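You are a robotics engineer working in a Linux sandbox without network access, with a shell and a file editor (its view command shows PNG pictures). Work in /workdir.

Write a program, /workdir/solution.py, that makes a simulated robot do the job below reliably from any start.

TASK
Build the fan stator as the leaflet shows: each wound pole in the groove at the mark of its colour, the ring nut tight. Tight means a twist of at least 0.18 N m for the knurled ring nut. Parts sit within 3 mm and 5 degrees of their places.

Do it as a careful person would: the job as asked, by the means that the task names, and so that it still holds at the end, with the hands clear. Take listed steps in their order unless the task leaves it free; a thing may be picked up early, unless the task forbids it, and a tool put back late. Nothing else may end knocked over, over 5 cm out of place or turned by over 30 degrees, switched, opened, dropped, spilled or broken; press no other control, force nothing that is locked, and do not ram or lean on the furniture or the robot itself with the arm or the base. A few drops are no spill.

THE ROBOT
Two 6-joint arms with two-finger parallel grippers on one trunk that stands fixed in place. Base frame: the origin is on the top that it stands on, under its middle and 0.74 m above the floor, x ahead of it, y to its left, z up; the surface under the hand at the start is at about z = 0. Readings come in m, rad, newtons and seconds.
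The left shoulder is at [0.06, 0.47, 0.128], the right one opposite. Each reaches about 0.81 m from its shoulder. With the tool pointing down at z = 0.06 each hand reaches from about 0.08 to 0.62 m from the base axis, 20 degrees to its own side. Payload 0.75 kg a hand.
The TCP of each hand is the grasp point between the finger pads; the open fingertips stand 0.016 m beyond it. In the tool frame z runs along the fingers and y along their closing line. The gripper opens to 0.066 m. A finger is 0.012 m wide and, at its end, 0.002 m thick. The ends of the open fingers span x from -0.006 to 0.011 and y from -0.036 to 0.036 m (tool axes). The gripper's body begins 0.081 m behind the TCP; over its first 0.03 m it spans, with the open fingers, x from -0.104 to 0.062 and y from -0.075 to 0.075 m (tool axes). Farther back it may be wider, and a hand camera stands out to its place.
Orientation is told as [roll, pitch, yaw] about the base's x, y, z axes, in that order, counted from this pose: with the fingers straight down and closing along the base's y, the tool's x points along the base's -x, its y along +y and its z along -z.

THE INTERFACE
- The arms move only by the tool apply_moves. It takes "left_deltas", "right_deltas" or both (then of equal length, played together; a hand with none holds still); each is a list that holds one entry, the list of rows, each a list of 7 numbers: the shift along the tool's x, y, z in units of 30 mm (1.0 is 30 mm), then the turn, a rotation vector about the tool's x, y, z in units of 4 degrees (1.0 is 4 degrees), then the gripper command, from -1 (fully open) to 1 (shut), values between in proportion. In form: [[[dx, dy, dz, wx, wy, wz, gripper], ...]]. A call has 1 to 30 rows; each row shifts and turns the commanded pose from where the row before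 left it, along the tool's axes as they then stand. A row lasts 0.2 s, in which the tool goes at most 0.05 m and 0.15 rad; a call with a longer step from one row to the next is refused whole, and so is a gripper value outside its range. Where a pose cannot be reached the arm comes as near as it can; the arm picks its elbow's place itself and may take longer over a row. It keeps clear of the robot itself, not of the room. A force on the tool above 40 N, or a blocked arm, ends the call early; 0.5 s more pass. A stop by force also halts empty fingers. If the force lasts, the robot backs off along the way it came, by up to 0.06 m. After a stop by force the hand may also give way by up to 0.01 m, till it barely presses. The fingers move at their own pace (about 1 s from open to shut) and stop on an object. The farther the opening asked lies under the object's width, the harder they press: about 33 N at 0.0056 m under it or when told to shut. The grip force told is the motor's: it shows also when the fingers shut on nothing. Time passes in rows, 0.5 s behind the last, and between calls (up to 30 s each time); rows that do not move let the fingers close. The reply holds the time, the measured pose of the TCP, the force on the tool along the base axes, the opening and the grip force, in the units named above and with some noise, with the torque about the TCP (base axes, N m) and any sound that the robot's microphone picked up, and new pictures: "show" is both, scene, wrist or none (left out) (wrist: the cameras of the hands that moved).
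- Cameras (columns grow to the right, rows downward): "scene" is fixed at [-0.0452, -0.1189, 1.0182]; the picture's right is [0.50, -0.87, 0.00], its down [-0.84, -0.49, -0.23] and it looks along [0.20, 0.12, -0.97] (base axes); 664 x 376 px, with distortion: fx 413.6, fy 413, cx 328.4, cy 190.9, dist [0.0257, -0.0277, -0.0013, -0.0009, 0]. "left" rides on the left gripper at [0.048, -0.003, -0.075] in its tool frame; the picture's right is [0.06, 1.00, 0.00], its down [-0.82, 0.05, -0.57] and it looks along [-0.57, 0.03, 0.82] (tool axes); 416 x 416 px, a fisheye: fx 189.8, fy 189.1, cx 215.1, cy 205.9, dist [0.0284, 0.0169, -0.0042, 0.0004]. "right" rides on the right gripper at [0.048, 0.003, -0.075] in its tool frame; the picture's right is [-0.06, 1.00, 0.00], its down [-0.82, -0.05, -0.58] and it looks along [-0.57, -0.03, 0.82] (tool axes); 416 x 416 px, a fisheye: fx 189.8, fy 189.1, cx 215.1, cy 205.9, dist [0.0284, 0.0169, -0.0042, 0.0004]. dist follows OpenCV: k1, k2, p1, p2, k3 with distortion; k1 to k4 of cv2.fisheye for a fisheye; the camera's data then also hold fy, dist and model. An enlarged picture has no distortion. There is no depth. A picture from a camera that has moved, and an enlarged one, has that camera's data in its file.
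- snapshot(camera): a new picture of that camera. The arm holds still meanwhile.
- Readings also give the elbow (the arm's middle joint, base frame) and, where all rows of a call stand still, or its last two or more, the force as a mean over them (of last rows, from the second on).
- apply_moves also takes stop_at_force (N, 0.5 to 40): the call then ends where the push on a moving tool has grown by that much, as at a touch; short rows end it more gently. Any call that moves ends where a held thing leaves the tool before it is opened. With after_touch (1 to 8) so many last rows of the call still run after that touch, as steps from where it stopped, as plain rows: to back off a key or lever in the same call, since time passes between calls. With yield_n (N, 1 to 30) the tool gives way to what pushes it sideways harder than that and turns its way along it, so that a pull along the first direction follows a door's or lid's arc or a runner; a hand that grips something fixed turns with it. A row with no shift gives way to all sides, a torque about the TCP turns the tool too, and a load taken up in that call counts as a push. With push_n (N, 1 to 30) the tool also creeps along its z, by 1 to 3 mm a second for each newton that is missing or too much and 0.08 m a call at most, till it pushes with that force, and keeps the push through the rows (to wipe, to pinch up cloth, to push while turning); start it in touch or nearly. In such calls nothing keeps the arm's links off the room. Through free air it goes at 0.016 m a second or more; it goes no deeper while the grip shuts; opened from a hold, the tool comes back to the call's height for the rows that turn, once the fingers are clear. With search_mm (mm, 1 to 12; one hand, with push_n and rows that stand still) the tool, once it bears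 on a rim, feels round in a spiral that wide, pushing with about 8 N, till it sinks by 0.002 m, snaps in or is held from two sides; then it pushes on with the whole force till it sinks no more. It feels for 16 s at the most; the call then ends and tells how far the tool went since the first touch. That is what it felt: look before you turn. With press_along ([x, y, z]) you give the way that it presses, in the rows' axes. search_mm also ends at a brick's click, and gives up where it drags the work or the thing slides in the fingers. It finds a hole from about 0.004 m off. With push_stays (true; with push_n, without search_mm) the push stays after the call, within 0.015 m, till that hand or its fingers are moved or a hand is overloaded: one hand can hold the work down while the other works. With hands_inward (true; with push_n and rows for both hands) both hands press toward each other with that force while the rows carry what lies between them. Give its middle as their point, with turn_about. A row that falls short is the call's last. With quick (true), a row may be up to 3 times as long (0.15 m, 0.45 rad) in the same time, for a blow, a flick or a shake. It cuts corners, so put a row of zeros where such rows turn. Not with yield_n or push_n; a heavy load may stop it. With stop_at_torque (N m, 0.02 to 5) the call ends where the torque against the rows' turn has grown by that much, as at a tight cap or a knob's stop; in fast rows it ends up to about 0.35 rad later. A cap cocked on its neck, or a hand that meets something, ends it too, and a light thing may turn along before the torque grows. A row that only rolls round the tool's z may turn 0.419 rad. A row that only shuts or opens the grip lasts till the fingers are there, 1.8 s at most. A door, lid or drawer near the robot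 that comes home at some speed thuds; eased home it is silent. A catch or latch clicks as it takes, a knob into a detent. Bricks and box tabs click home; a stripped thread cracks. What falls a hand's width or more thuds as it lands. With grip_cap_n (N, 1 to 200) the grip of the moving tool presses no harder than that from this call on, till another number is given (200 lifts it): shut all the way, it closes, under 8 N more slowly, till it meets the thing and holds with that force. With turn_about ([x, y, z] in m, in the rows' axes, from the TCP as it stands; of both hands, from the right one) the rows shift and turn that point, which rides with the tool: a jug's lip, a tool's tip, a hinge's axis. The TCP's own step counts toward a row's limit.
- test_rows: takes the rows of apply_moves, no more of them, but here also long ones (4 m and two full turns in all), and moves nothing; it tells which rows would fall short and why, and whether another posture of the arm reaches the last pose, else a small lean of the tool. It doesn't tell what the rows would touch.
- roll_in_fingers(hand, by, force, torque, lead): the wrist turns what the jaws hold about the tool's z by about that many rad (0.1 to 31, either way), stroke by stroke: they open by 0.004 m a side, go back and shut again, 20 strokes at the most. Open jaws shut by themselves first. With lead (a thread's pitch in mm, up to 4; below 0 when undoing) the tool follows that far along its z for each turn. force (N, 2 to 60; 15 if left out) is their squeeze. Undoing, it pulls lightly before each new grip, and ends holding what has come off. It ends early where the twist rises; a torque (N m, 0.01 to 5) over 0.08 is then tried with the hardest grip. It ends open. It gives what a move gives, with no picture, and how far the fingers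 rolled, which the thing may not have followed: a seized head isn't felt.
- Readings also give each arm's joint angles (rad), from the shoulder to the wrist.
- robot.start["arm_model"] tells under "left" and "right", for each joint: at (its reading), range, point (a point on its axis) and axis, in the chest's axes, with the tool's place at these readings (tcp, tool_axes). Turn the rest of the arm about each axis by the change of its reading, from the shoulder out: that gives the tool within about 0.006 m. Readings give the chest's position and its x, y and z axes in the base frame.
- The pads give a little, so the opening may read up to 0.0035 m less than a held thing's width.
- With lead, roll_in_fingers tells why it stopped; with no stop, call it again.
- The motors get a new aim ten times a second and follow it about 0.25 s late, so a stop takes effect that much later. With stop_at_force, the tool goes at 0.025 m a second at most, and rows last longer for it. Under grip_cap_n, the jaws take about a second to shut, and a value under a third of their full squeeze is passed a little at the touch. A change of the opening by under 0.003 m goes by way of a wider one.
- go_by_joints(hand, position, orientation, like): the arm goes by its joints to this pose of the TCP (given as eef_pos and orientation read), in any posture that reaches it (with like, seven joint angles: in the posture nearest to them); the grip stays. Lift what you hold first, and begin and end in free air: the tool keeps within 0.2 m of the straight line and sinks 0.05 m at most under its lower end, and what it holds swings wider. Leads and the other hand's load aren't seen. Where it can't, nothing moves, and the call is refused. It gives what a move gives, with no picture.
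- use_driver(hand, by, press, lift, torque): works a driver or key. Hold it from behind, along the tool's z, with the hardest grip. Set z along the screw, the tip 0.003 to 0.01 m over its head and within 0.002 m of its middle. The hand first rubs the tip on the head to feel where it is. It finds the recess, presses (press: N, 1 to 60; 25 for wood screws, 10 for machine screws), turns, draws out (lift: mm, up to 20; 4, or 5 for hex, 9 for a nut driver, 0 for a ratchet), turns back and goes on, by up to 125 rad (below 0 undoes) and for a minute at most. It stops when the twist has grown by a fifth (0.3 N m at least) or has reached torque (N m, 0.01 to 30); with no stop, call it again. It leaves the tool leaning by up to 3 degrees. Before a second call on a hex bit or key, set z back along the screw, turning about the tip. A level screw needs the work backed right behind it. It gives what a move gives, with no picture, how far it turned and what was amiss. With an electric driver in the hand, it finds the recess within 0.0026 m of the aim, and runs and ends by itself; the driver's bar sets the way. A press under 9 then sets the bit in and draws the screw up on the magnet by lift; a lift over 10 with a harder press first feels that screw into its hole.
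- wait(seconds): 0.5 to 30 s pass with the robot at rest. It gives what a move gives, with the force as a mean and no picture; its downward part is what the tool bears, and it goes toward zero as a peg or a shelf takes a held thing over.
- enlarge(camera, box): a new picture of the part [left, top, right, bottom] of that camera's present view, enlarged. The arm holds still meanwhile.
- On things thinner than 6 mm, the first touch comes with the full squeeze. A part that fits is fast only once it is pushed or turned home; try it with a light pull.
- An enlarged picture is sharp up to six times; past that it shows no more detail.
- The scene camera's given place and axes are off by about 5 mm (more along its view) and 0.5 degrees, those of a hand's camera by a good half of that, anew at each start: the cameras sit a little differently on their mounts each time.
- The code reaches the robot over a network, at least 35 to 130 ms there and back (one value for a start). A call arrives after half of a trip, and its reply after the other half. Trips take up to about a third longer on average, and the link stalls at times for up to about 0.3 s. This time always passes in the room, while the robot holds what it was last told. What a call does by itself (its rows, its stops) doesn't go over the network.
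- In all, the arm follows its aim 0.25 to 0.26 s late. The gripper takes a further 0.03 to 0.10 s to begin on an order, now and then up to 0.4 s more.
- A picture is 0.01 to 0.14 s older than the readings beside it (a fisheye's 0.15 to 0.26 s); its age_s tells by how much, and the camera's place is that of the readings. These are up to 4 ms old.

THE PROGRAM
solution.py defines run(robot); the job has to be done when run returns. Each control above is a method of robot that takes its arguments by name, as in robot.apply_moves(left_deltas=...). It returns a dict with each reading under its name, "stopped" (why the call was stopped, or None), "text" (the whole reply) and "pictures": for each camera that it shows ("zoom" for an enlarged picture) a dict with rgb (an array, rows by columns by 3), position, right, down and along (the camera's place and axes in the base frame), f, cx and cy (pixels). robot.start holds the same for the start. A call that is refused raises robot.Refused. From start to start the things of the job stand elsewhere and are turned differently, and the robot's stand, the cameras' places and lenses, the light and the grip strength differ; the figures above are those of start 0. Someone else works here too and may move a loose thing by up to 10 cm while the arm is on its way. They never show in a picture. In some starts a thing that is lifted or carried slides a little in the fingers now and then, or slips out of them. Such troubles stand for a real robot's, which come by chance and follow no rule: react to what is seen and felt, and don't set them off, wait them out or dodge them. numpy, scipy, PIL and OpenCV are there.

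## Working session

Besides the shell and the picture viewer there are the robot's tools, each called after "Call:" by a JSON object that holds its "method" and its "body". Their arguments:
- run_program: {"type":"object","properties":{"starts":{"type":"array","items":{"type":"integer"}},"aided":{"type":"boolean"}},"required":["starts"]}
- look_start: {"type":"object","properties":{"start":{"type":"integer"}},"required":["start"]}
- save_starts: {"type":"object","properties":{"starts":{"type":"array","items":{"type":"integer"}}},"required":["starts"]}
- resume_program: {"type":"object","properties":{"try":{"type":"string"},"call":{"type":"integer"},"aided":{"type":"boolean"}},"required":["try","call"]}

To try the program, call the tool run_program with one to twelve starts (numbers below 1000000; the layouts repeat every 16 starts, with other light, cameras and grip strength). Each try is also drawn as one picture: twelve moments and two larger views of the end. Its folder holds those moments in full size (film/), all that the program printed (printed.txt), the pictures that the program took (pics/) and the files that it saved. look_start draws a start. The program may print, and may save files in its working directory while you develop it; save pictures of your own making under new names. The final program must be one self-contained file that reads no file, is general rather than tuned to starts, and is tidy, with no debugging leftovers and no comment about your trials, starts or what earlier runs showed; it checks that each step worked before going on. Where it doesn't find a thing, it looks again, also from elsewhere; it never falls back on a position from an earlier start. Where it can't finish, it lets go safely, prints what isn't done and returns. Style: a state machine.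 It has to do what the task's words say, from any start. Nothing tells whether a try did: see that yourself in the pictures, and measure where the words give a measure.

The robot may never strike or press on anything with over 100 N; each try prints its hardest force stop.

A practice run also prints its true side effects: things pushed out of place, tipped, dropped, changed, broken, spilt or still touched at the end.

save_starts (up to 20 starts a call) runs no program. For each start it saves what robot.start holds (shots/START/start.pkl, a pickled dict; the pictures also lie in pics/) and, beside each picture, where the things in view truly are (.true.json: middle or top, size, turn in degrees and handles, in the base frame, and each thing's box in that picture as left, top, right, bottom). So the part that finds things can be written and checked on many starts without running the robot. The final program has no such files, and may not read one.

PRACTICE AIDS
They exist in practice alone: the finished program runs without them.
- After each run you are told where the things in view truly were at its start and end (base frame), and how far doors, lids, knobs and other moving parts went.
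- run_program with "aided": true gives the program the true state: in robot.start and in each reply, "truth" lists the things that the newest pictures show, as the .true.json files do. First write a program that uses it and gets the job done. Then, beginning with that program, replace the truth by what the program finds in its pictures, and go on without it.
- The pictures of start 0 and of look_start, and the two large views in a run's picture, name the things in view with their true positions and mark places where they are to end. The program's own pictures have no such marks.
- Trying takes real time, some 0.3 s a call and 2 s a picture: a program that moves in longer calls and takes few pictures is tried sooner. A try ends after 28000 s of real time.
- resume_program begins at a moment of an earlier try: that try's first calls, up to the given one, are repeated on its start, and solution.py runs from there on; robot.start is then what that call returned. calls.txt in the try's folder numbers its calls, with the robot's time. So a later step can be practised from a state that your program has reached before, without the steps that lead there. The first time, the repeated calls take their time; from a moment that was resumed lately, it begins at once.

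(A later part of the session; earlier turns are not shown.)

```bash
cd /workdir && cat src/a_*.py src/b_*.py
```

```text
import collections
import contextlib
import functools
import itertools

import cv2
import numpy as np
from scipy.optimize import least_squares
from scipy.spatial import ConvexHull
from scipy.spatial.transform import Rotation

MM = 0.001
DEG = np.pi / 180
X, Y, Z = np.eye(3)
TOOL_DOWN = np.diag([-1.0, 1.0, -1.0])


# ---------------------------------------------------------------- poses

def turn(vector):
    return cv2.Rodrigues(np.asarray(vector, float))[0]


def turn_vector(matrix):
    return Rotation.from_matrix(matrix).as_rotvec()


def pose(rotation=np.eye(3), position=(0, 0, 0)):
    out = np.eye(4)
    out[:3, :3], out[:3, 3] = rotation, position
    return out


def shift(vector):
    return pose(position=vector)


def inverse(frame):
    return pose(frame[:3, :3].T, -frame[:3, :3].T @ frame[:3, 3])


def apply(frame, points):
    return np.asarray(points) @ frame[:3, :3].T + frame[:3, 3]


def nudged(frame, step, pivot=(0, 0, 0)):
    """The frame shifted by step[:3] and turned by step[3:] about its own point pivot."""
    rotation = turn(step[3:]) @ frame[:3, :3]
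    return pose(rotation, apply(frame, pivot) + step[:3] - rotation @ pivot)


def difference(goal, frame, pivot=(0, 0, 0)):
    """The step for which nudged(frame, step, pivot) is the goal."""
    return np.r_[apply(goal, pivot) - apply(frame, pivot), turn_vector(goal[:3, :3] @ frame[:3, :3].T)]


def norm(vectors):
    return np.linalg.norm(vectors, axis=-1)


def unit(vectors):
    return vectors / np.maximum(norm(vectors), 1e-12)[..., None]


def heading(angle):
    return np.array([np.cos(angle), np.sin(angle), 0.0])


def wrapped(angle):
    return (angle + np.pi) % (2 * np.pi) - np.pi


def swing(start, end):
    """The smallest rotation that takes one direction to another."""
    axis = np.cross(start, end)
    return turn(unit(axis) * np.arctan2(norm(axis), start @ end))


def tool_down(yaw, position):
    return pose(turn(Z * yaw) @ TOOL_DOWN, position)
# ---------------------------------------------------------------- shapes of the parts

NOTHING, STEEL, PLASTIC, COPPER, CREAM, RED, YELLOW, BLUE, BLACK, BRASS, TRACK = range(11)


class Shape:
    """A union of convex solids, each given by its corners in mm and its material."""

    def __init__(self, solids, spacing=0.8):
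        planes, owners, edges = [], [], []
        for index, (corners, _) in enumerate(solids):
            hull = ConvexHull(np.asarray(corners, float))
            faces = np.unique(hull.equations.round(5), axis=0)
            planes.append(faces)
            owners += [index] * len(faces)
            for i, j in ((i, j) for i, near in enumerate(hull.neighbors) for j in near if i < j):
                first, second = hull.equations[[i, j], :3]
                if first @ second < 0.99999:
                    a, b = hull.points[np.intersect1d(hull.simplices[i], hull.simplices[j])]
                    count = max(1, round(norm(b - a) / spacing))
                    edges += [np.r_[(a + (b - a) * (k + 0.5) / count) * MM, unit(b - a), first, second, index]
                              for k in range(count)]
        planes, edges = np.vstack(planes), np.array(edges)
        self.normals, self.offsets = planes[:, :3].astype(np.float32), planes[:, 3] * MM
        self.first_plane = np.searchsorted(owners, np.arange(len(solids)))
        self.materials = np.array([material for _, material in solids])
        self.solids = [np.asarray(corners, float) * MM for corners, _ in solids]
        self.corners = np.vstack(self.solids)
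        self.centre = (self.corners.min(0) + self.corners.max(0)) / 2
        self.radius = norm(self.corners - self.centre).max()
        self.points, self.tangents, self.left, self.right = np.split(edges[:, :12], 4, axis=1)
        self.owners = edges[:, 12].astype(int)

    def cast(self, eye, directions):
        """Distance to the first solid along each ray from the eye, and that solid's number or -1."""
        slope = self.normals @ directions.T.astype(np.float32)
        slope[slope == 0] = 1e-9
        reach = -(self.normals @ eye + self.offsets).astype(np.float32)[:, None] / slope
        entries, exits = np.where(slope < 0, reach, 0), np.where(slope > 0, reach, 9)
        distance, solid = np.full(len(directions), 9.0), np.full(len(directions), -1)
        for index, (a, b) in enumerate(zip(self.first_plane, np.r_[self.first_plane[1:], len(slope)])):
            entry = entries[a:b].max(0)
            hit = (entry < exits[a:b].min(0)) & (entry < distance)
            distance[hit], solid[hit] = entry[hit], index
        return distance, solid

    def gap(self, points):
        """How far points lie outside the shape at least; below zero inside it."""
        gaps = norm(points - self.centre) - self.radius
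        near = gaps < 45 * MM
        if near.any():
            heights = points[near].astype(np.float32) @ self.normals.T + self.offsets.astype(np.float32)
            gaps[near] = np.maximum.reduceat(heights, self.first_plane, axis=1).min(1)
        return gaps

    def material_of(self, solid):
        return np.where(solid < 0, NOTHING, self.materials[solid])

    def outline(self, eye, wanted):
        """Edge points seen from the eye: place, direction across, material behind and ahead."""
        sight = unit(self.points - eye)
        front_left, front_right = (sight * self.left).sum(1) < 0, (sight * self.right).sum(1) < 0
        sharp = (self.left * self.right).sum(1) < 0.75
        across = np.cross(sight, self.tangents)
        chosen = wanted & ((front_left ^ front_right) | (front_left & front_right & sharp)) & (norm(across) > 0.2)
        points, across, owners = self.points[chosen], unit(across[chosen]), self.owners[chosen]
        depth = norm(points - eye)
        (d0, s0), (d1, s1) = (self.cast(eye, unit(points + side * across - eye)) for side in (-0.15 * MM, 0.15 * MM))
        m0, m1 = self.material_of(s0), self.material_of(s1)
        seen = (np.minimum(d0, d1) > depth - 1.2 * MM) & ((s0 == owners) | (s1 == owners))
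        crease = ((m0 == STEEL) | (m0 == BRASS)) & ((s0 == s1) | (np.abs(d0 - d1) > 3 * MM))
        keep = seen & ((m0 != m1) | crease)
        return points[keep], across[keep], m0[keep], m1[keep]


def prism(polygon, bottom, top):
    return np.array([(x, y, z) for z in (bottom, top) for x, y in polygon], float)


def mirrored(half):
    return list(half) + [(x, -y) for x, y in half]


def circle(radius, count=32):
    return [radius * heading(2 * np.pi * k / count)[:2] for k in range(count)]


def block(near, far, half_width, bottom, top, bevel=0.0):
    corners = prism(mirrored([(near, half_width), (far, half_width)]), bottom, top)
    inward = np.sign(corners.mean(0) - corners) * bevel
    return np.vstack([corners + inward * (1 - axis) for axis in (X, Y, Z)]) if bevel else corners


def winding(x, half_width, bottom, top, radius):
    arc = [(radius * np.cos(a), radius * np.sin(a)) for a in np.linspace(0, np.pi / 2, 4)]
    return [(x, side * (half_width - radius + dy), z)
            for dy, dz in arc for side in (1, -1) for z in (top - radius + dz, bottom + radius - dz)]


# The hub's frame stands on the bench under the shaft; its x points at a red mark.
GROOVES = 9
PITCH = 2 * np.pi / GROOVES
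MARKS = (RED, YELLOW, BLUE)
PLATE_TOP, DISC_TOP, HUB_TOP, SHAFT_TOP = 12 * MM, 18 * MM, 43 * MM, 68 * MM
MARK_RADIUS = 64.25 * MM


def hub_solids():
    corner = np.tan(PITCH / 2)
    flank = np.array([(20.15, 4.97, 0), (26.0, 3.11, 0), (26.0, 26.0 * corner, 0)])
    tooth = np.vstack([flank, flank[:2] * (1, -1, 1) @ turn(Z * PITCH).T])[:, :2]
    turns = [turn(Z * PITCH * k).T for k in range(GROOVES)]
    core = [(np.array([20.15, 20.15 * corner, 0]) @ t)[:2] for t in turns]
    return ([(prism(circle(69.05, 48), 12, 18), CREAM), (prism(core, 18, 43), STEEL),
             (np.vstack([prism(circle(5.95, 16), 43, 67), prism(circle(5.03, 16), 43, 68)]), STEEL)]
            + [(prism(tooth, 18, 43) @ t, STEEL) for t in turns]
            + [(block(59.7, 68.8, 7, 17.9, 18.1) @ t, MARKS[k % 3]) for k, t in enumerate(turns)])


# A pole's frame is that of the hub turned to its groove and raised to the disc: x runs from dovetail to shoe.
def pole_solids():
    return [(prism(mirrored([(20.5, 4.5), (26.6, 2.45)]), 5, 25), STEEL),
            (block(26.6, 29.2, 5, 5, 25), STEEL),
            (block(29.2, 31.5, 8.9, 0, 29.6, 0.45), PLASTIC),
            (winding(31.5, 7.7, 2, 28, 2.5) + winding(52.2, 12.5, 2, 28, 2.5), COPPER),
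            (block(52.2, 54.4, 14, 0, 29.6, 0.45), PLASTIC),
            (block(40.4, 54.4, 5.8, 27.8, 45, 0.45), PLASTIC),
            (prism(mirrored([(54.4, 17), (56.3, 17), (58.0, 9), (58.7, 2)]), 5, 25), STEEL)]


DOVETAIL = np.array([23, 0, 5]) * MM


# The frames of ring and nut lie in the middle of their lower faces.
def ring_solids():
    bands = zip((25.2, 23.0, 21.7, 19.5, 18.2, 16.0), [TRACK, BLACK] * 3)
    return [(prism(circle(27), 0, 10), BLACK)] + [(prism(circle(radius), 5, 10.01 + 0.01 * layer), material)
                                                  for layer, (radius, material) in enumerate(bands)]


def nut_solids():
    section = [(6.2, 1), (7.2, 0), (13.9, 0), (13.9, 13), (7.2, 13), (6.2, 12)]
    return [([radius * heading((k + side) * 18 * DEG) + z * Z for radius, z in section for side in (0, 1)], BRASS)
            for k in range(20)]


@functools.lru_cache(32)
def fingers(opening, spacing=1e4):
    """The shape of both fingers, in a frame between their tips."""
    corners = np.array([(-5.1, 0, 0), (5.1, 0.3, 0), (-5.1, 1.5, 0), (5.1, 1.5, 0), (-20.7, 4.5, -46), (20.7, 4.5, -46),
                        (-16.1, 15.4, -46), (16.1, 15.4, -46)]) + Y * opening / 2 / MM
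    return Shape([(corners * (1, side, 1), BLACK) for side in (1, -1)], spacing)


def slab(near, far, half_width, bottom, top):
    return Shape([(block(near, far, half_width, bottom, top), NOTHING)], 1e4)


HUB, POLE = Shape(hub_solids(), 1.5), Shape(pole_solids(), 0.7)
HUB_CORE = Shape([(prism(circle(26.3, 18), 18, 42.5), STEEL)], 1e4)
RING, NUT = Shape(ring_solids(), 4.0), Shape(nut_solids(), 2.0)
# A part goes by its telling colour.
SHAPES = {RED: POLE, YELLOW: POLE, BLUE: POLE, COPPER: RING, BRASS: NUT}
NAMES = {RED: "red pole", YELLOW: "yellow pole", BLUE: "blue pole", COPPER: "connection ring", BRASS: "ring nut"}
LEAFLET_STEPS = [RED] * 3 + [YELLOW] * 3 + [BLUE] * 3 + [COPPER, BRASS]
```

```bash
cd /workdir && cat src/c_*.py
```

```text
# ---------------------------------------------------------------- pictures

TABLE_TINT = np.array([0.79, 1.0, 0.88])
# Tints are red - green and green - blue, as shares of the brightness, and how much lighter than its ground it is.
COLOUR = {NOTHING: (-0.02, 0.01, 0), STEEL: (0, 0, 0), BLACK: (0, 0, 0), CREAM: (0.01, 0.065, 0), BRASS: (0.04, 0.11, 0),
          COPPER: (0.21, 0.15, 0), RED: (0.35, 0.01, 0), YELLOW: (0.08, 0.26, 0), BLUE: (-0.09, -0.23, 0),
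          TRACK: (0.08, 0.06, 0.1)}
# Middle and half width of the hue in degrees, and the least strength of the tint.
HUES = {RED: (0, 13, 0.13), COPPER: (36, 22, 0.10), YELLOW: (75, 15, 0.14), BLUE: (248, 18, 0.12),
        BRASS: (75, 22, 0.05)}


class View:
    """One picture, white-balanced, with its lens and the camera's frame."""

    def __init__(self, picture, gains, frame):
        self.rgb = np.asarray(picture["rgb"], np.float32) * np.float32(gains)
        self.frame = frame
        self.focus = np.array([picture["f"], picture.get("fy", picture["f"])])
        self.middle = np.array([picture["cx"], picture["cy"]])
        self.model, self.dist = picture.get("model"), np.array(picture.get("dist", ()), float)
        self.size = np.array(self.rgb.shape[1::-1])
        smooth = cv2.GaussianBlur(self.rgb, (0, 0), 0.7)
        red, green, blue = cv2.split(smooth)
        total = red + green + blue + 20
        self.chroma = cv2.merge([(red - green) / total, (green - blue) / total])
        self.light = np.log(smooth + 15)
        self.tint = np.dstack([self.chroma, 0.2 * self.light[..., 0]])

    def share(self, material):
        """For each pixel, from 0 to 1, how much it has the colour of this material."""
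        middle, half, least = HUES[material]
        strength, hue = cv2.cartToPolar(*cv2.split(self.chroma), angleInDegrees=True)
        off = np.abs((hue - middle + 180) % 360 - 180)
        return np.clip(0.5 + (half - off) / 6, 0, 1) * np.clip(0.5 + (strength / least - 1) * 2, 0, 1)

    def pixels(self, points):
        """Where points, given in the camera's frame, show in the picture."""
        if self.model == "fisheye":
            radius = norm(points[..., :2])
            angle = np.arctan2(radius, points[..., 2])
            bent = angle * np.polyval(np.r_[self.dist[::-1], 1], angle ** 2)
            flat = points[..., :2] * (bent / np.maximum(radius, 1e-9))[..., None]
        else:
            flat = points[..., :2] / np.maximum(points[..., 2:], 1e-4)
            if self.model == "radial":
                square = np.minimum((flat ** 2).sum(-1, keepdims=True), 1.5)
                flat = flat * (1 + self.dist[0] * square + self.dist[1] * square ** 2)
        return flat * self.focus + self.middle

    def project(self, points):
        return self.pixels(apply(inverse(self.frame), points))

    def inside(self, pixels, margin=0):
        return ((pixels >= margin) & (pixels <= self.size - 1 - margin)).all(-1)

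    def ray(self, pixel):
        """The direction, in the base frame, in which a pixel looks."""
        flat = np.zeros(2)
        for _ in range(12):
            angle = norm(flat)
            direction = np.r_[unit(flat) * np.sin(angle), np.cos(angle)]
            flat = flat + 0.7 * (pixel - self.pixels(direction)) / self.focus
        return self.frame[:3, :3] @ direction


def sample(image, pixels):
    return cv2.remap(image, pixels.astype(np.float32), None, cv2.INTER_LINEAR, borderMode=cv2.BORDER_REPLICATE)


def camera_frame(picture):
    axes = np.array([picture["right"], picture["down"], picture["along"]]).T
    return pose(Rotation.from_matrix(axes).as_matrix(), picture["position"])


def facing(direction):
    """A camera's axes when it is swung to look along this direction."""
    return swing(Z, unit(direction))


class Eye:
    """A camera of the robot; its colours are balanced on the green bench."""

    def __init__(self, robot, name):
        self.robot, self.name = robot, name
        self.gains, self.bench_pixels = np.ones(3), 2000
        self.place = camera_frame(robot.start["pictures"][name])
        self.balance(robot.start["pictures"][name])
        self.lens = View(robot.start["pictures"][name], self.gains, self.place)

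    @property
    def camera(self):
        return self.place

    def balance(self, picture):
        rgb = np.asarray(picture["rgb"], float).reshape(-1, 3)
        red, green, blue = rgb.T
        bench = rgb[(green > 1.12 * red) & (green > 1.02 * blue) & (green > 40) & (green < 230)]
        if len(bench) > self.bench_pixels:
            self.gains, self.bench_pixels = TABLE_TINT / np.median(bench / bench[:, 1:2], axis=0), len(bench)

    def screens(self):
        """Shapes, with their poses in the camera's frame, that always stand in this camera's way."""
        return []

    def snapshot(self):
        picture = self.robot.snapshot(camera=self.name)["pictures"][self.name]
        self.balance(picture)
        return View(picture, self.gains, self.camera)

    def close_up(self, point, radius):
        """An enlarged picture of the ball round the point, or None where the camera can't see it."""
        middle = apply(inverse(self.camera), point)
        if middle[2] < 0.55 * norm(middle) or not self.lens.inside(self.lens.pixels(middle)):
            return None
        rim = self.lens.pixels(middle + radius * np.array([X, Y, -X, -Y]) @ facing(middle).T)
        half = int(np.clip(np.ptp(rim, axis=0).max() / 2, 35, 150))
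        left, top = np.clip((rim.min(0) + rim.max(0)) / 2, half, self.lens.size - half).astype(int) - half
        box = [int(left), int(top), int(left + 2 * half), int(top + 2 * half)]
        return View(self.robot.enlarge(camera=self.name, box=box)["pictures"]["zoom"], self.gains, self.camera)


class Fit:
    """Lays a shape's edges over those of an enlarged picture; poses are in the camera's frame."""

    def __init__(self, view, shape, colour=RED, screens=()):
        self.view, self.shape, self.screens = view, shape, screens
        self.tints = np.array([COLOUR[colour if m == PLASTIC else m] for m in range(len(COLOUR) + 1)], np.float32)

    def edges(self, frame):
        """Visible edge points with their pixels, normals and expected change of tint."""
        view, shape = self.view, self.shape
        wanted = view.inside(view.pixels(apply(frame, shape.points)), 3)
        points, across, behind, ahead = shape.outline(inverse(frame)[:3, 3], wanted)
        placed = apply(frame, points)
        free = np.ones(len(points), bool)
        for screen, place in self.screens:
            for side in (-0.5 * MM, 0.5 * MM):
                rays = unit(apply(frame, points + side * across)) @ place[:3, :3]
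                free &= screen.cast(inverse(place)[:3, 3], rays)[0] > norm(placed) + 0.5 * MM
        pixels = view.pixels(placed)
        along = np.cross(unit(placed), across @ frame[:3, :3].T)
        normals = unit(view.pixels(placed + 1e-4 * along) - pixels)[:, ::-1] * (1, -1)
        normals *= np.sign(((view.pixels(apply(frame, points + 1e-4 * across)) - pixels) * normals).sum(1))[:, None]
        return points[free], pixels[free], normals[free], (self.tints[ahead] - self.tints[behind])[free]

    def response(self, pixels, normals, change, offsets, width):
        """How well the picture shows each edge at each offset along its normal, about 1 for a clear one."""
        steps = np.arange(offsets[0] - width, offsets[-1] + width + 0.01, 0.5)
        line = pixels[:, None] + normals[:, None] * steps[:, None]
        aside = normals[:, None, ::-1] * (1.2, -1.2)
        count = round(2 * width)

        def contrast(image):
            total = np.cumsum(sum(sample(image, line + k * aside) for k in (-1, 0, 1)) / 3, axis=1)
            total = np.concatenate([0 * total[:, :1], total], axis=1)
            ahead = total[:, 2 * count + 1:] - total[:, count + 1:-count]
            return (ahead - total[:, count:-count - 1] + total[:, :-2 * count - 1]) / count

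        size = norm(change)
        tinted = (contrast(self.view.tint) * unit(change)[:, None]).sum(2) / np.maximum(size, 0.05)[:, None]
        plain = norm(contrast(self.view.light)) / 0.5
        return np.where(size[:, None] > 0.12, np.maximum(tinted, 0), plain)

    def slide(self, frame, reach):
        """The pose moved across the picture, by at most reach, to where most edges agree."""
        points, pixels, normals, change = self.edges(frame)
        if len(points) < 20:
            return frame
        every = slice(None, None, max(1, len(points) // 350))
        pixels, normals, change = pixels[every], normals[every], change[every]
        centre = apply(frame, points.mean(0))
        span = reach * self.view.focus[0] / centre[2]
        grid = np.linspace(-span, span, 2 * int(min(span / 1.5, 15)) + 3)
        moves = np.stack(np.meshgrid(grid, grid), -1).reshape(-1, 2)
        width = max(1.5, grid[1] - grid[0])
        at, half = pixels[:, None] + moves, normals[:, None] * width
        size = norm(change)[:, None]
        tinted = ((sample(self.view.tint, at + half) - sample(self.view.tint, at - half)) * change[:, None]).sum(2)
        plain = norm(sample(self.view.light, at + half) - sample(self.view.light, at - half)) / 0.5
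        score = np.where(size > 0.12, tinted / np.maximum(size, 0.05) ** 2, plain).clip(0, 0.8).mean(0)
        move = moves[np.argmax(score * (1 - 0.05 * (norm(moves) / span) ** 2))]
        return shift(np.r_[move * centre[2] / self.view.focus, 0]) @ frame

    def refine(self, frame, reaches=(6, 4, 2.5, 2, 1.5), slack=(0.01, 0.2), pivot=None):
        """Robust least squares on the edges; slack says how far (m, rad) the first guess may be off at the pivot."""
        first, centre = frame, self.shape.centre if pivot is None else pivot
        prior = np.repeat(1 / np.array(slack), 3) * 3
        self.quality, self.count = 0.0, 0
        for reach in reaches:
            points, pixels, normals, change = self.edges(frame)
            if len(points) < 20:
                return frame
            offsets = np.arange(-2 * reach - 1, 2 * reach + 1.01) / 2
            response = self.response(pixels, normals, change, offsets, 1.0 if reach < 2.2 else min(reach / 2 // 0.5 * 0.5 + 0.5, 3))
            best = 1 + np.argmax((np.sqrt(response) * np.exp(-0.25 * (offsets / reach) ** 2))[:, 1:-1], axis=1)
            before, peak, after = (response[np.arange(len(best)), best + k] for k in (-1, 0, 1))
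            found = offsets[best] + np.clip(0.25 * (before - after) / np.minimum(before - 2 * peak + after, -1e-6), -0.5, 0.5)
            strength = np.clip((peak - 0.06) / 0.3, 0, 1) * (peak >= np.maximum(before, after))
            targets = pixels + normals * found[:, None]
            for _ in range(4):
                placed = apply(frame, points)
                miss = ((targets - self.view.pixels(placed)) * normals).sum(1)
                pull = np.c_[normals, -(normals * placed[:, :2]).sum(1) / placed[:, 2]] * self.view.focus[0] / placed[:, 2:]
                jacobian = np.c_[pull, np.cross(placed - apply(frame, centre), pull)]
                weight = strength / (1 + (miss / (0.3 * reach)) ** 2)
                weighted = jacobian.T * weight
                step = np.linalg.solve(weighted @ jacobian + np.diag(prior ** 2),
                                       weighted @ miss + prior ** 2 * difference(first, frame, centre))
                frame = nudged(frame, step, centre)
            self.quality, self.count = np.mean(strength * (np.abs(miss) < 1.0)), len(points)
        return frame
```

```bash
cd /workdir && cat src/d_*.py src/e_*.py src/f_*.py
```

```text
# ---------------------------------------------------------------- finding parts in a close picture

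# Which way is up, in its own frame, for a pole that stands, lies on a side or lies on its shoe.
POLE_RESTS = unit(np.array([(0, 0, 1), (0.31, 0.95, 0), (0.31, -0.95, 0), (-1, 0, 0)]))


def raster(count, cell):
    steps = (np.arange(count) - (count - 1) / 2) * cell
    return np.stack(np.meshgrid(steps, steps, [0.0]), -1)[:, :, 0]


class PoleFinder:
    """Gives a pole's whole pose: outlines from all sides make the guesses, edges refine them."""
    CELLS, CELL, PLAY, DISTANCE = 30, 2 * MM, 4, 0.15

    def __init__(self, count=260):
        height = 1 - (2 * np.arange(count) + 1) / count
        around = np.arange(count) * np.pi * (3 - 5 ** 0.5)
        self.sights = [facing(np.sqrt(1 - h * h) * heading(a) + h * Z) for h, a in zip(height, around)]
        rays = unit(raster(self.CELLS, self.CELL).reshape(-1, 3) + self.DISTANCE * Z)
        outlines = []
        for sight in self.sights:
            seen = POLE.material_of(POLE.cast(POLE.centre - self.DISTANCE * sight[:, 2], rays @ sight.T)[1])
            for material in (PLASTIC, COPPER):
                mask = (seen == material).astype(np.float32).reshape(self.CELLS, -1)
                outlines.append(cv2.GaussianBlur(mask, (0, 0), 0.5))
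        self.outlines = np.array(outlines).reshape(count, -1)

    def guesses(self, view, shares, point):
        """Likely poses, in the camera's frame, of the pole whose middle is near the point."""
        plastic, copper = (cv2.GaussianBlur(s, (0, 0), 0.35 * self.CELL * view.focus[0] / point[2]) for s in shares)
        gains = cv2.merge([2.0 * plastic - 0.8 + 0.2 * copper, 1.6 * copper - 0.7 + 0.2 * plastic])
        grid = raster(self.CELLS + 2 * self.PLAY, self.CELL)
        turns = [facing(point) @ turn(Z * a) for a in np.arange(0, 360, 12) * DEG]
        scores = []
        for axes in turns:
            patch = sample(gains, view.pixels(point + grid @ axes.T))
            windows = np.lib.stride_tricks.sliding_window_view(patch, (self.CELLS, self.CELLS), (0, 1))
            scores.append(self.outlines @ windows.reshape(-1, self.outlines.shape[1]).T)
        scores = np.array(scores)
        best, place = scores.max(2), scores.argmax(2)
        rotations = np.einsum("aij,bkj->abik", np.array(turns), np.array(self.sights))
        up = np.einsum("i,abij->abj", view.frame[2, :3], rotations)
        choices = [(np.where(up @ rest > np.cos(16 * DEG), best, -1e9).argmax(), rest) for rest in POLE_RESTS]
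        free = np.where(up[..., 2] > -0.4, best, -1e9).ravel()
        for _ in range(4):
            index = free.argmax()
            choices.append((index, up.reshape(-1, 3)[index]))
            free[np.einsum("abij,ij->ab", rotations, rotations.reshape(-1, 3, 3)[index]).ravel() > 2.8] = -1e9
        frames = []
        for index, upward in choices:
            a, b = np.unravel_index(index, best.shape)
            if best[a, b] > 0.6 * best.max():
                row, column = np.array(divmod(place[a, b], 2 * self.PLAY + 1)) - self.PLAY
                middle = point + turns[a] @ np.array([column, row, 0]) * self.CELL
                frames.append(pose(rotations[a, b] @ swing(upward, up[a, b]), middle) @ shift(-POLE.centre))
        return frames

    @staticmethod
    def agreement(view, shares, frame):
        """How well the plastic and the copper of a pole at this pose cover those of the picture, 0 to 1."""
        middle = apply(frame, POLE.centre)
        points = middle + raster(56, 1.05 * MM).reshape(-1, 3) @ facing(middle).T
        solid = POLE.cast(inverse(frame)[:3, 3], unit(points) @ frame[:3, :3])[1]
        near = cv2.dilate((solid >= 0).astype(np.uint8).reshape(56, 56), np.ones((7, 7))).ravel() > 0
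        pixels = view.pixels(points)
        common = either = 0
        for material, share in zip((PLASTIC, COPPER), shares):
            drawn = (POLE.material_of(solid) == material)[near & view.inside(pixels)]
            shown = sample(share, pixels[None])[0][near & view.inside(pixels)]
            common, either = common + (drawn * shown).sum(), either + np.maximum(drawn, shown).sum()
        return common / max(either, 1)

    def find(self, view, colour, point, known=None):
        """The pose in the base frame, and its score, of the pole of this colour near the point."""
        shares, fit = (view.share(colour), view.share(COPPER)), Fit(view, POLE, colour)
        to_camera = inverse(view.frame)
        middle = apply(to_camera, point)
        for radius in (36 * MM, 28 * MM):
            grid = middle + raster(40, radius / 20).reshape(-1, 3) @ facing(middle).T
            weight = sample(shares[0] + 0.5 * shares[1], view.pixels(grid)[None])[0] * (norm(grid - middle) < radius)
            if weight.sum() < 20:
                return None, 0.0
            middle = weight @ grid / weight.sum()
        frames = self.guesses(view, shares, middle)
        if known is not None:
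            frames.append(fit.slide(to_camera @ known, 5 * MM))
        scale = view.focus[0] / middle[2] * MM
        found = []
        for frame in frames:
            frame = fit.refine(frame, np.maximum(np.array([3, 2.2, 1.6, 1.2, 0.9, 0.7, 0.5, 0.4]) * scale, 1.5))
            placed = view.frame @ frame
            lowest = apply(placed, POLE.corners)[:, 2].min()
            resting = (POLE_RESTS @ placed[2, :3]).max() > np.cos(6 * DEG)
            score = self.agreement(view, shares, frame) + 0.5 * fit.quality + 0.02 * resting
            found.append((score - 10 * max(0, -lowest - 6 * MM), len(found), placed))
        return max(found)[::-2] if found else (None, 0.0)


def find_round(view, shape, point, known=None):
    """The pose in the base frame, and its score, of the ring or the nut near the point."""
    fit, to_camera = Fit(view, shape), inverse(view.frame)
    scale = view.focus[0] / apply(to_camera, point)[2] * MM
    leans = [np.zeros(3)] + [heading(a) * 30 * DEG for a in np.arange(6) * 60 * DEG]
    if shape is NUT:
        leans += [heading(a) * 80 * DEG for a in np.arange(8) * 45 * DEG]
    guesses = [pose(turn(lean), point) @ shift(-shape.centre) for lean in leans] + ([] if known is None else [known])
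    brass = cv2.dilate(view.share(BRASS) * np.float32(norm(view.chroma) < 0.21), np.ones((3, 3)))
    found = []
    for guess in guesses:
        frame = fit.slide(fit.slide(to_camera @ guess, 16 * MM), 3 * MM)
        frame = fit.refine(frame, np.maximum(np.array([1.6, 1.2, 0.9, 0.7, 0.5, 0.4]) * scale, 1.5), (0.01, 0.3))
        score = fit.quality
        if shape is NUT:
            score *= np.clip(2 * sample(brass, view.pixels(apply(frame, NUT.points))[None]).mean() - 0.4, 0, 1)
        found.append((score, len(found), view.frame @ frame))
    return max(found)[::-2]


MARK_PLACES = np.array([heading(PITCH * k) * MARK_RADIUS + Z * DISC_TOP for k in range(GROOVES)])


def blobs(mask, least):
    _, _, stats, middles = cv2.connectedComponentsWithStats(mask.astype(np.uint8))
    return middles[1:][stats[1:, cv2.CC_STAT_AREA] >= least]


def guess_hub(view, around):
    """The rough pose in the base frame at which a ring of coloured marks shows best."""
    cell = 2 * MM
    grid = raster(300, cell) + (around[0], around[1], DISC_TOP)
    pixels = view.project(grid)
    visible = view.inside(pixels) & (apply(inverse(view.frame), grid)[..., 2] > 0)
    shares = [sample(view.share(colour), pixels) * np.float32(visible) for colour in MARKS]
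    spots = [cv2.blur(cv2.dilate(s, np.ones((5, 5))), (3, 3)) - 2 * cv2.blur(s, (17, 17)) for s in shares]
    found = []
    for yaw in np.arange(0, 120, 4) * DEG:
        steps = np.round(MARK_PLACES @ turn(Z * yaw).T / cell).astype(int)
        score = sum(np.roll(spots[k % 3], (-y, -x), (0, 1)) for k, (x, y, _) in enumerate(steps))
        found.append((score.max(), yaw, *grid.reshape(-1, 3)[score.argmax(), :2]))
    _, yaw, x, y = max(found)
    return pose(turn(Z * yaw), (x, y, 0))


def hub_by_marks(view, frame):
    """The hub's pose in the camera's frame, from a rough one and its coloured marks; None if too few show."""
    expected = view.pixels(apply(frame, MARK_PLACES))
    scale = view.focus[0] / frame[2, 3] * MM
    spots = [np.vstack([blobs(view.share(colour) > 0.5, 25 * scale ** 2), [(1e4, 1e4)]]) for colour in MARKS]
    best, matches = 0, []
    for move in (spot - expected[k] for k in range(GROOVES) for spot in spots[k % 3][:-1]):
        gaps = [norm(spots[k % 3] - expected[k] - move) / scale for k in range(GROOVES)]
        score = sum(max(0, 11 - gap.min()) for gap in gaps)
        if score > best and norm(move) < 60 * scale:
            best, matches = score, [(k, spots[k % 3][gap.argmin()]) for k, gap in enumerate(gaps) if gap.min() < 11]
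    if len(matches) < 5:
        return None
    numbers, pixels = map(np.array, zip(*matches))

    def misses(step):
        return np.r_[(view.pixels(apply(nudged(frame, step), MARK_PLACES[numbers])) - pixels).ravel(), step * np.repeat([30, 8], 3)]

    return nudged(frame, least_squares(misses, np.zeros(6), loss="soft_l1", x_scale=0.01).x)
# ---------------------------------------------------------------- one arm: geometry, motion and camera

UPPER_ARM, FOREARM, HAND = np.array([0.0595, 0.0, 0.3]), 0.3, 0.1997
JOINTS = [0, 1, 3, 4, 5, 6]
WIDEST, FINGERTIPS = 66 * MM, np.array([3.3, 0, 16.3]) * MM
# By how many rad weight (for each metre of reach) and friction keep each joint off its command.
SAG, FRICTION = np.array([0, 0.042, 0.022, 0, 0, 0]), np.array([0.003, 0.016, 0.009, 0.003, 0.005, 0.003])


class Halted(Exception):
    """An arm could not go where it was sent."""


def spin(axis, angles):
    cross = np.cross(np.eye(3), axis)
    angles = np.asarray(angles)[..., None, None]
    return np.eye(3) + np.sin(angles) * cross + (1 - np.cos(angles)) * (cross @ cross)


class Arm(Eye):
    """Joint angles here are the readings plus measured offsets; the tool's frame lies between the fingertips."""

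    def __init__(self, robot, side):
        super().__init__(robot, side)
        model = robot.start["arm_model"][side]
        self.outward = 1 if side == "left" else -1
        self.shoulder = np.add(model["point"][1], robot.start["chest position"])
        self.signs = np.where([1, 0, 0, 1, 0, 1], -self.outward, 1.0)
        self.limits = np.array(model["range"])[JOINTS].T + [[0.12], [-0.12]]
        self.limits[0, [2, 4]] = 0.45, 0.2
        self.offsets, self.bias, self.tips = np.zeros(6), np.zeros(6), FINGERTIPS
        self.opening_asked, self.load = WIDEST, None
        self.read(robot.start)
        self.command = self.reading.copy()
        self.mount = self.mount_given = inverse(self.tcp(self.joints)) @ self.place

    def links(self, joints):
        """Axes of upper arm and forearm, and the TCP's frame, for one or many postures."""
        q = np.moveaxis(np.asarray(joints) * self.signs, -1, 0)
        upper = spin(Z, q[0]) @ spin(Y, q[1])
        fore = upper @ spin(Y, q[2])
        tcp = np.zeros(q.shape[1:] + (4, 4))
        tcp[..., :3, :3], tcp[..., 3, 3] = fore @ spin(Z, q[3]) @ spin(Y, q[4]) @ spin(Z, q[5]), 1
        tcp[..., :3, 3] = self.shoulder + upper @ UPPER_ARM + fore[..., 2] * FOREARM + tcp[..., :3, 2] * HAND
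        return upper, fore, tcp

    def tcp(self, joints):
        return self.links(joints)[2]

    def forward(self, joints):
        return self.tcp(joints) @ shift(self.tips)

    def solve_tcp(self, tcp):
        """Joint angles, elbow up, for one or many frames of the TCP; not a number where out of reach."""
        x, y, z = np.moveaxis(tcp[..., :3, 3] - tcp[..., :3, 2] * HAND - self.shoulder, -1, 0)
        length, crook = norm(UPPER_ARM), np.arctan2(UPPER_ARM[0], UPPER_ARM[2])
        cosine = (x * x + y * y + z * z - length ** 2 - FOREARM ** 2) / (2 * length * FOREARM)
        bend = np.arccos(np.where(np.abs(cosine) < 1, cosine, np.nan))
        waist = np.arctan2(y, x)
        lean = np.arctan2(np.hypot(x, y), z) - np.arctan2(FOREARM * np.sin(bend), length + FOREARM * np.cos(bend))
        wrist = spin(Y, -lean - bend) @ spin(Z, -waist) @ tcp[..., :3, :3]
        return self.signs * np.stack([waist, lean - crook, bend + crook, np.arctan2(wrist[..., 1, 2], wrist[..., 0, 2]),
                                      np.arccos(np.clip(wrist[..., 2, 2], -1, 1)),
                                      np.arctan2(wrist[..., 2, 1], -wrist[..., 2, 0])], -1)

    def solve(self, tool):
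        return self.solve_tcp(tool @ shift(-self.tips))

    def allows(self, joints, spare=0.0):
        return ((joints > self.limits[0] + spare) & (joints < self.limits[1] - spare)).all(-1)

    @property
    def joints(self):
        return self.reading + self.offsets

    @property
    def tool(self):
        return self.forward(self.joints)

    @property
    def camera(self):
        return self.tcp(self.joints) @ self.mount

    def screens(self):
        return [(fingers(self.opening + 0.5 * MM), inverse(self.camera) @ self.tool)]

    def read(self, reply):
        side = self.name
        rotation = Rotation.from_euler("xyz", reply[side + "_orientation"]).as_matrix() @ TOOL_DOWN
        told = np.array(reply[side + "_joint angles"])[JOINTS]
        finer = wrapped(self.solve_tcp(pose(rotation, reply[side + "_eef_pos"])) - told)
        self.reading = told + finer if np.abs(finer).max() < 0.02 else told
        self.opening, self.torque = reply[side + "_opening"], np.array(reply[side + "_wrist_torque"])
        if self.load:
            self.load.frame = self.tool @ self.load.hold

    def play(self, rows, **options):
        """Plays rows of six numbers; returns why the arm stopped early, or None."""
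        grip = np.clip(1 - 2 * self.opening_asked / WIDEST, -1, 1)
        rows = np.c_[rows, np.full(len(rows), grip)].round(9).tolist()
        reply = self.robot.apply_moves(**{self.name + "_deltas": [rows]}, **options)
        self.read(reply)
        return reply["stopped"]

    def send(self, commands):
        """Goes through commanded joint angles, with rows put in wherever a step is longer than a row may be."""
        ends = np.vstack([self.command, commands])
        frames = self.tcp(ends)
        steps = np.array([difference(b, a) for a, b in zip(frames, frames[1:])])
        counts = np.maximum(norm(steps[:, :3]) / 0.046, norm(steps[:, 3:]) / 0.14).astype(int) + 1
        ends = np.vstack([ends[:1]] + [np.linspace(a, b, n + 1)[1:] for a, b, n in zip(ends, ends[1:], counts)])
        frames = self.tcp(ends)
        steps = [inverse(a) @ b for a, b in zip(frames, frames[1:])]
        rows = [np.r_[s[:3, 3] / 0.03, turn_vector(s[:3, :3]) / (4 * DEG)] for s in steps]
        for first in range(0, len(rows), 30):
            stopped = self.play(rows[first:first + 30])
            self.command = ends[1:][first:first + 30][-1]
            if stopped or np.abs(self.reading - self.command).max() > 0.15:
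                self.synchronise()
                raise Halted(stopped or "the arm fell short")

    def synchronise(self):
        """Stays in place and makes the commanded pose known exactly."""
        self.command = self.reading - self.lag(self.joints, 0)
        tcp = self.tcp(self.command)
        with contextlib.suppress(self.robot.Refused):
            self.read(self.robot.go_by_joints(
                hand=self.name, position=tcp[:3, 3].tolist(), like=np.insert(self.command, 2, 0).tolist(),
                orientation=Rotation.from_matrix(tcp[:3, :3] @ TOOL_DOWN).as_euler("xyz").tolist()))

    def timed(self, path, stride):
        """Rows along a path of postures, at most stride (m) each, that start and end gently."""
        fine = np.vstack([np.linspace(a, b, 12, endpoint=False) for a, b in zip(path, path[1:])] + [path[-1]])
        frames = self.tcp(fine)
        turns = np.arccos(np.clip((np.einsum("nij,nij->n", frames[1:, :3, :3], frames[:-1, :3, :3]) - 1) / 2, -1, 1))
        cost = np.max([norm(np.diff(frames[:, :3, 3], axis=0)) / stride, turns / min(0.135, 5 * stride),
                       np.abs(np.diff(fine, axis=0)).max(1) / 0.16], axis=0)
        done = np.r_[0, np.cumsum(cost + 1e-9)]
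        count = int(done[-1]) + 2
        speeds = np.minimum(np.minimum(np.arange(count), np.arange(count)[::-1]) + 0.5, 1)
        marks = np.cumsum(speeds) / speeds.sum() * done[-1]
        return np.stack([np.interp(marks, done, column) for column in fine.T], -1)

    def lag(self, joints, directions):
        """By how much weight and friction leave each joint off its command after a move in these directions."""
        reach = norm((self.tcp(joints)[:3, 3] - self.shoulder)[:2])
        return SAG * (reach + 0.05) - FRICTION * directions + self.bias

    def follow(self, path, stride=0.045, free=True):
        """Goes through the postures with commands that lead each joint by its friction; learns in free air."""
        wanted = self.timed(np.vstack([self.joints, path]), stride)
        lag, anchor, directions = self.reading - self.command, self.joints, np.zeros(6)
        commands = []
        for joints in wanted:
            moving = np.abs(joints - anchor) > 0.002
            directions = np.where(moving, np.sign(joints - anchor), directions)
            anchor = np.where(moving, joints, anchor)
            commands.append(joints - self.offsets - np.where(directions, self.lag(joints, directions), lag))
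        self.send(commands)
        if free:
            self.bias += np.where(directions, 0.3 * np.clip(self.joints - wanted[-1], -0.01, 0.01), 0)

    def glide(self, goal, stride=0.012, free=True):
        """Takes the tool along the straight line to a frame."""
        start = self.tool
        step = difference(goal, start)
        shares = np.linspace(0, 1, int(norm(step[:3]) / 0.01 + norm(step[3:]) / 0.1) + 2)[1:]
        path = self.solve(np.array([nudged(start, step * share) for share in shares]))
        if not self.allows(path, -0.1).all():
            raise Halted("out of reach")
        self.follow(path, stride, free)

    def land(self, goal, tolerance=1.5 * MM):
        """Comes to a nearby frame with a small run-up of every joint, so that friction acts alike each time."""
        joints, directions = self.solve(goal), np.array([1, 1, -1, 1, 1, 1])
        if not self.allows(joints, -0.1):
            raise Halted("out of reach")
        for _ in range(3):
            if norm(self.tool[:3, 3] - goal[:3, 3]) < tolerance and np.abs(self.joints - joints).max() < 0.03:
                return
            final = joints - self.offsets - self.lag(joints, directions)
            self.send([final - directions * (2 * FRICTION + 0.01) * share for share in (1, 1, 0.6, 0.35, 0.2, 0.1, 0.05, 0)])
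            self.bias += 0.7 * np.clip(self.joints - joints, -0.015, 0.015)

    def close_in(self, goal):
        """Comes to a frame close to things, and puts right what friction has left over."""
        for tolerance in (0.8 * MM, 1.6 * MM, 2.5 * MM):
            if norm(self.tool[:3, 3] - goal[:3, 3]) > tolerance:
                self.glide(goal, 0.005, free=False)

    def rise_to(self, height):
        """Raises the tool straight up, if it is lower, and leans it where the arm's reach ends."""
        start, toward = self.tool, np.cross(Z, unit((self.shoulder - self.tool[:3, 3]) * (1, 1, 0)))
        if height > start[2, 3]:
            goals = [nudged(start, np.r_[0, 0, height - start[2, 3], toward * lean * DEG]) for lean in (0, 10, -10, 20, -20, 30)]
            self.glide(next((goal for goal in goals if self.allows(self.solve(goal), -0.1)), start), 0.007, free=False)

    def grip(self, opening, **options):
        self.opening_asked = opening
        self.play([np.zeros(6)], **options)

    def take(self, part, hold):
        self.load, part.hold, part.seat = part, hold, None

    def let_go(self, opening):
        if self.load:
            self.load.hold = self.load = None
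        if self.opening_asked != opening:
            self.grip(opening)

    def press(self, force, rows=6, **options):
        """Pushes straight down with this force."""
        self.play([np.zeros(6)] * rows, push_n=force, press_along=(-self.tool[2, :3]).tolist(), **options)
        self.synchronise()

    def roll(self, angle, stride, **options):
        """Turns the last joint alone, clockwise as seen from behind; returns why it stopped early, or None."""
        count = int(abs(angle) / stride) + 1
        stopped = self.play([np.r_[np.zeros(5), angle / count / (4 * DEG)]] * count, **options)
        self.command = self.command + np.r_[np.zeros(5), angle * self.signs[5]]
        if stopped:
            self.synchronise()
        return stopped

    def sightlines(self, point, distance, leans):
        """Tool frames all round, leaning by these degrees about x and y, from which the camera looks at the point."""
        sight = self.mount[:3, :3] @ (0, -np.sin(15 * DEG), np.cos(15 * DEG))
        focus = shift(self.tips - self.mount[:3, 3] - distance * sight)
        return np.array([tool_down(yaw * DEG, point) @ pose(turn(np.r_[lean, 0] * DEG)) @ focus
                         for yaw in range(0, 360, 20) for lean in leans])

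    def find_fingertips(self):
        """Measures where the open fingertips are; returns whether they showed clearly."""
        view = self.close_up(self.tool[:3, 3], 45 * MM)
        fit = Fit(view, fingers(self.opening, 0.5))
        frame = fit.refine(fit.slide(inverse(self.camera) @ self.tool, 6 * MM), (12, 8, 6, 4, 3, 2), (0.01, 0.003))
        tips = (self.mount @ frame)[:3, 3]
        if fit.quality < 0.4 or norm(tips - self.tips) > 10 * MM:
            return False
        self.tips = tips
        return True
# ---------------------------------------------------------------- the hub as the yardstick of both arms

class Calibration:
    """Finds the hub's place, the joints' offsets and the cameras' seats from pictures of the hub."""
    DOUBT = np.r_[0.03, 0.02, 0.02, 0.05, 0.05, 0.05, [0.003] * 3, [0.006] * 3]

    def __init__(self, arms, hub):
        self.arms, self.hub, self.sightings = arms, hub, []
        self.values = np.zeros(24)

    def add(self, arm, seen):
        """Takes in a pose of the hub in the camera's frame."""
        self.sightings.append((self.arms.index(arm), arm.reading, seen))
        first = self.hub

        def settings(x):
            return x[:24].reshape(2, 12), nudged(first, np.r_[x[24:26], 0, 0, 0, x[26]])

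        def misses(x):
            values, hub = settings(x)
            out = [(values / self.DOUBT).ravel(), x[24:]]
            for index, reading, frame in self.sightings:
                one = self.arms[index]
                camera = one.tcp(reading + values[index, :6]) @ nudged(one.mount_given, values[index, 6:])
                out.append(difference(camera @ frame, hub, 0.03 * Z) / np.repeat([1 * MM, 0.3 * DEG], 3))
            return np.concatenate(out)

        x = least_squares(misses, np.r_[self.values, 0, 0, 0], loss="soft_l1", f_scale=2, x_scale=0.01, max_nfev=12).x
        values, self.hub = settings(x)
        self.values = x[:24]
        for one, value in zip(self.arms, values):
            one.offsets, one.mount = value[:6], nudged(one.mount_given, value[6:])
```

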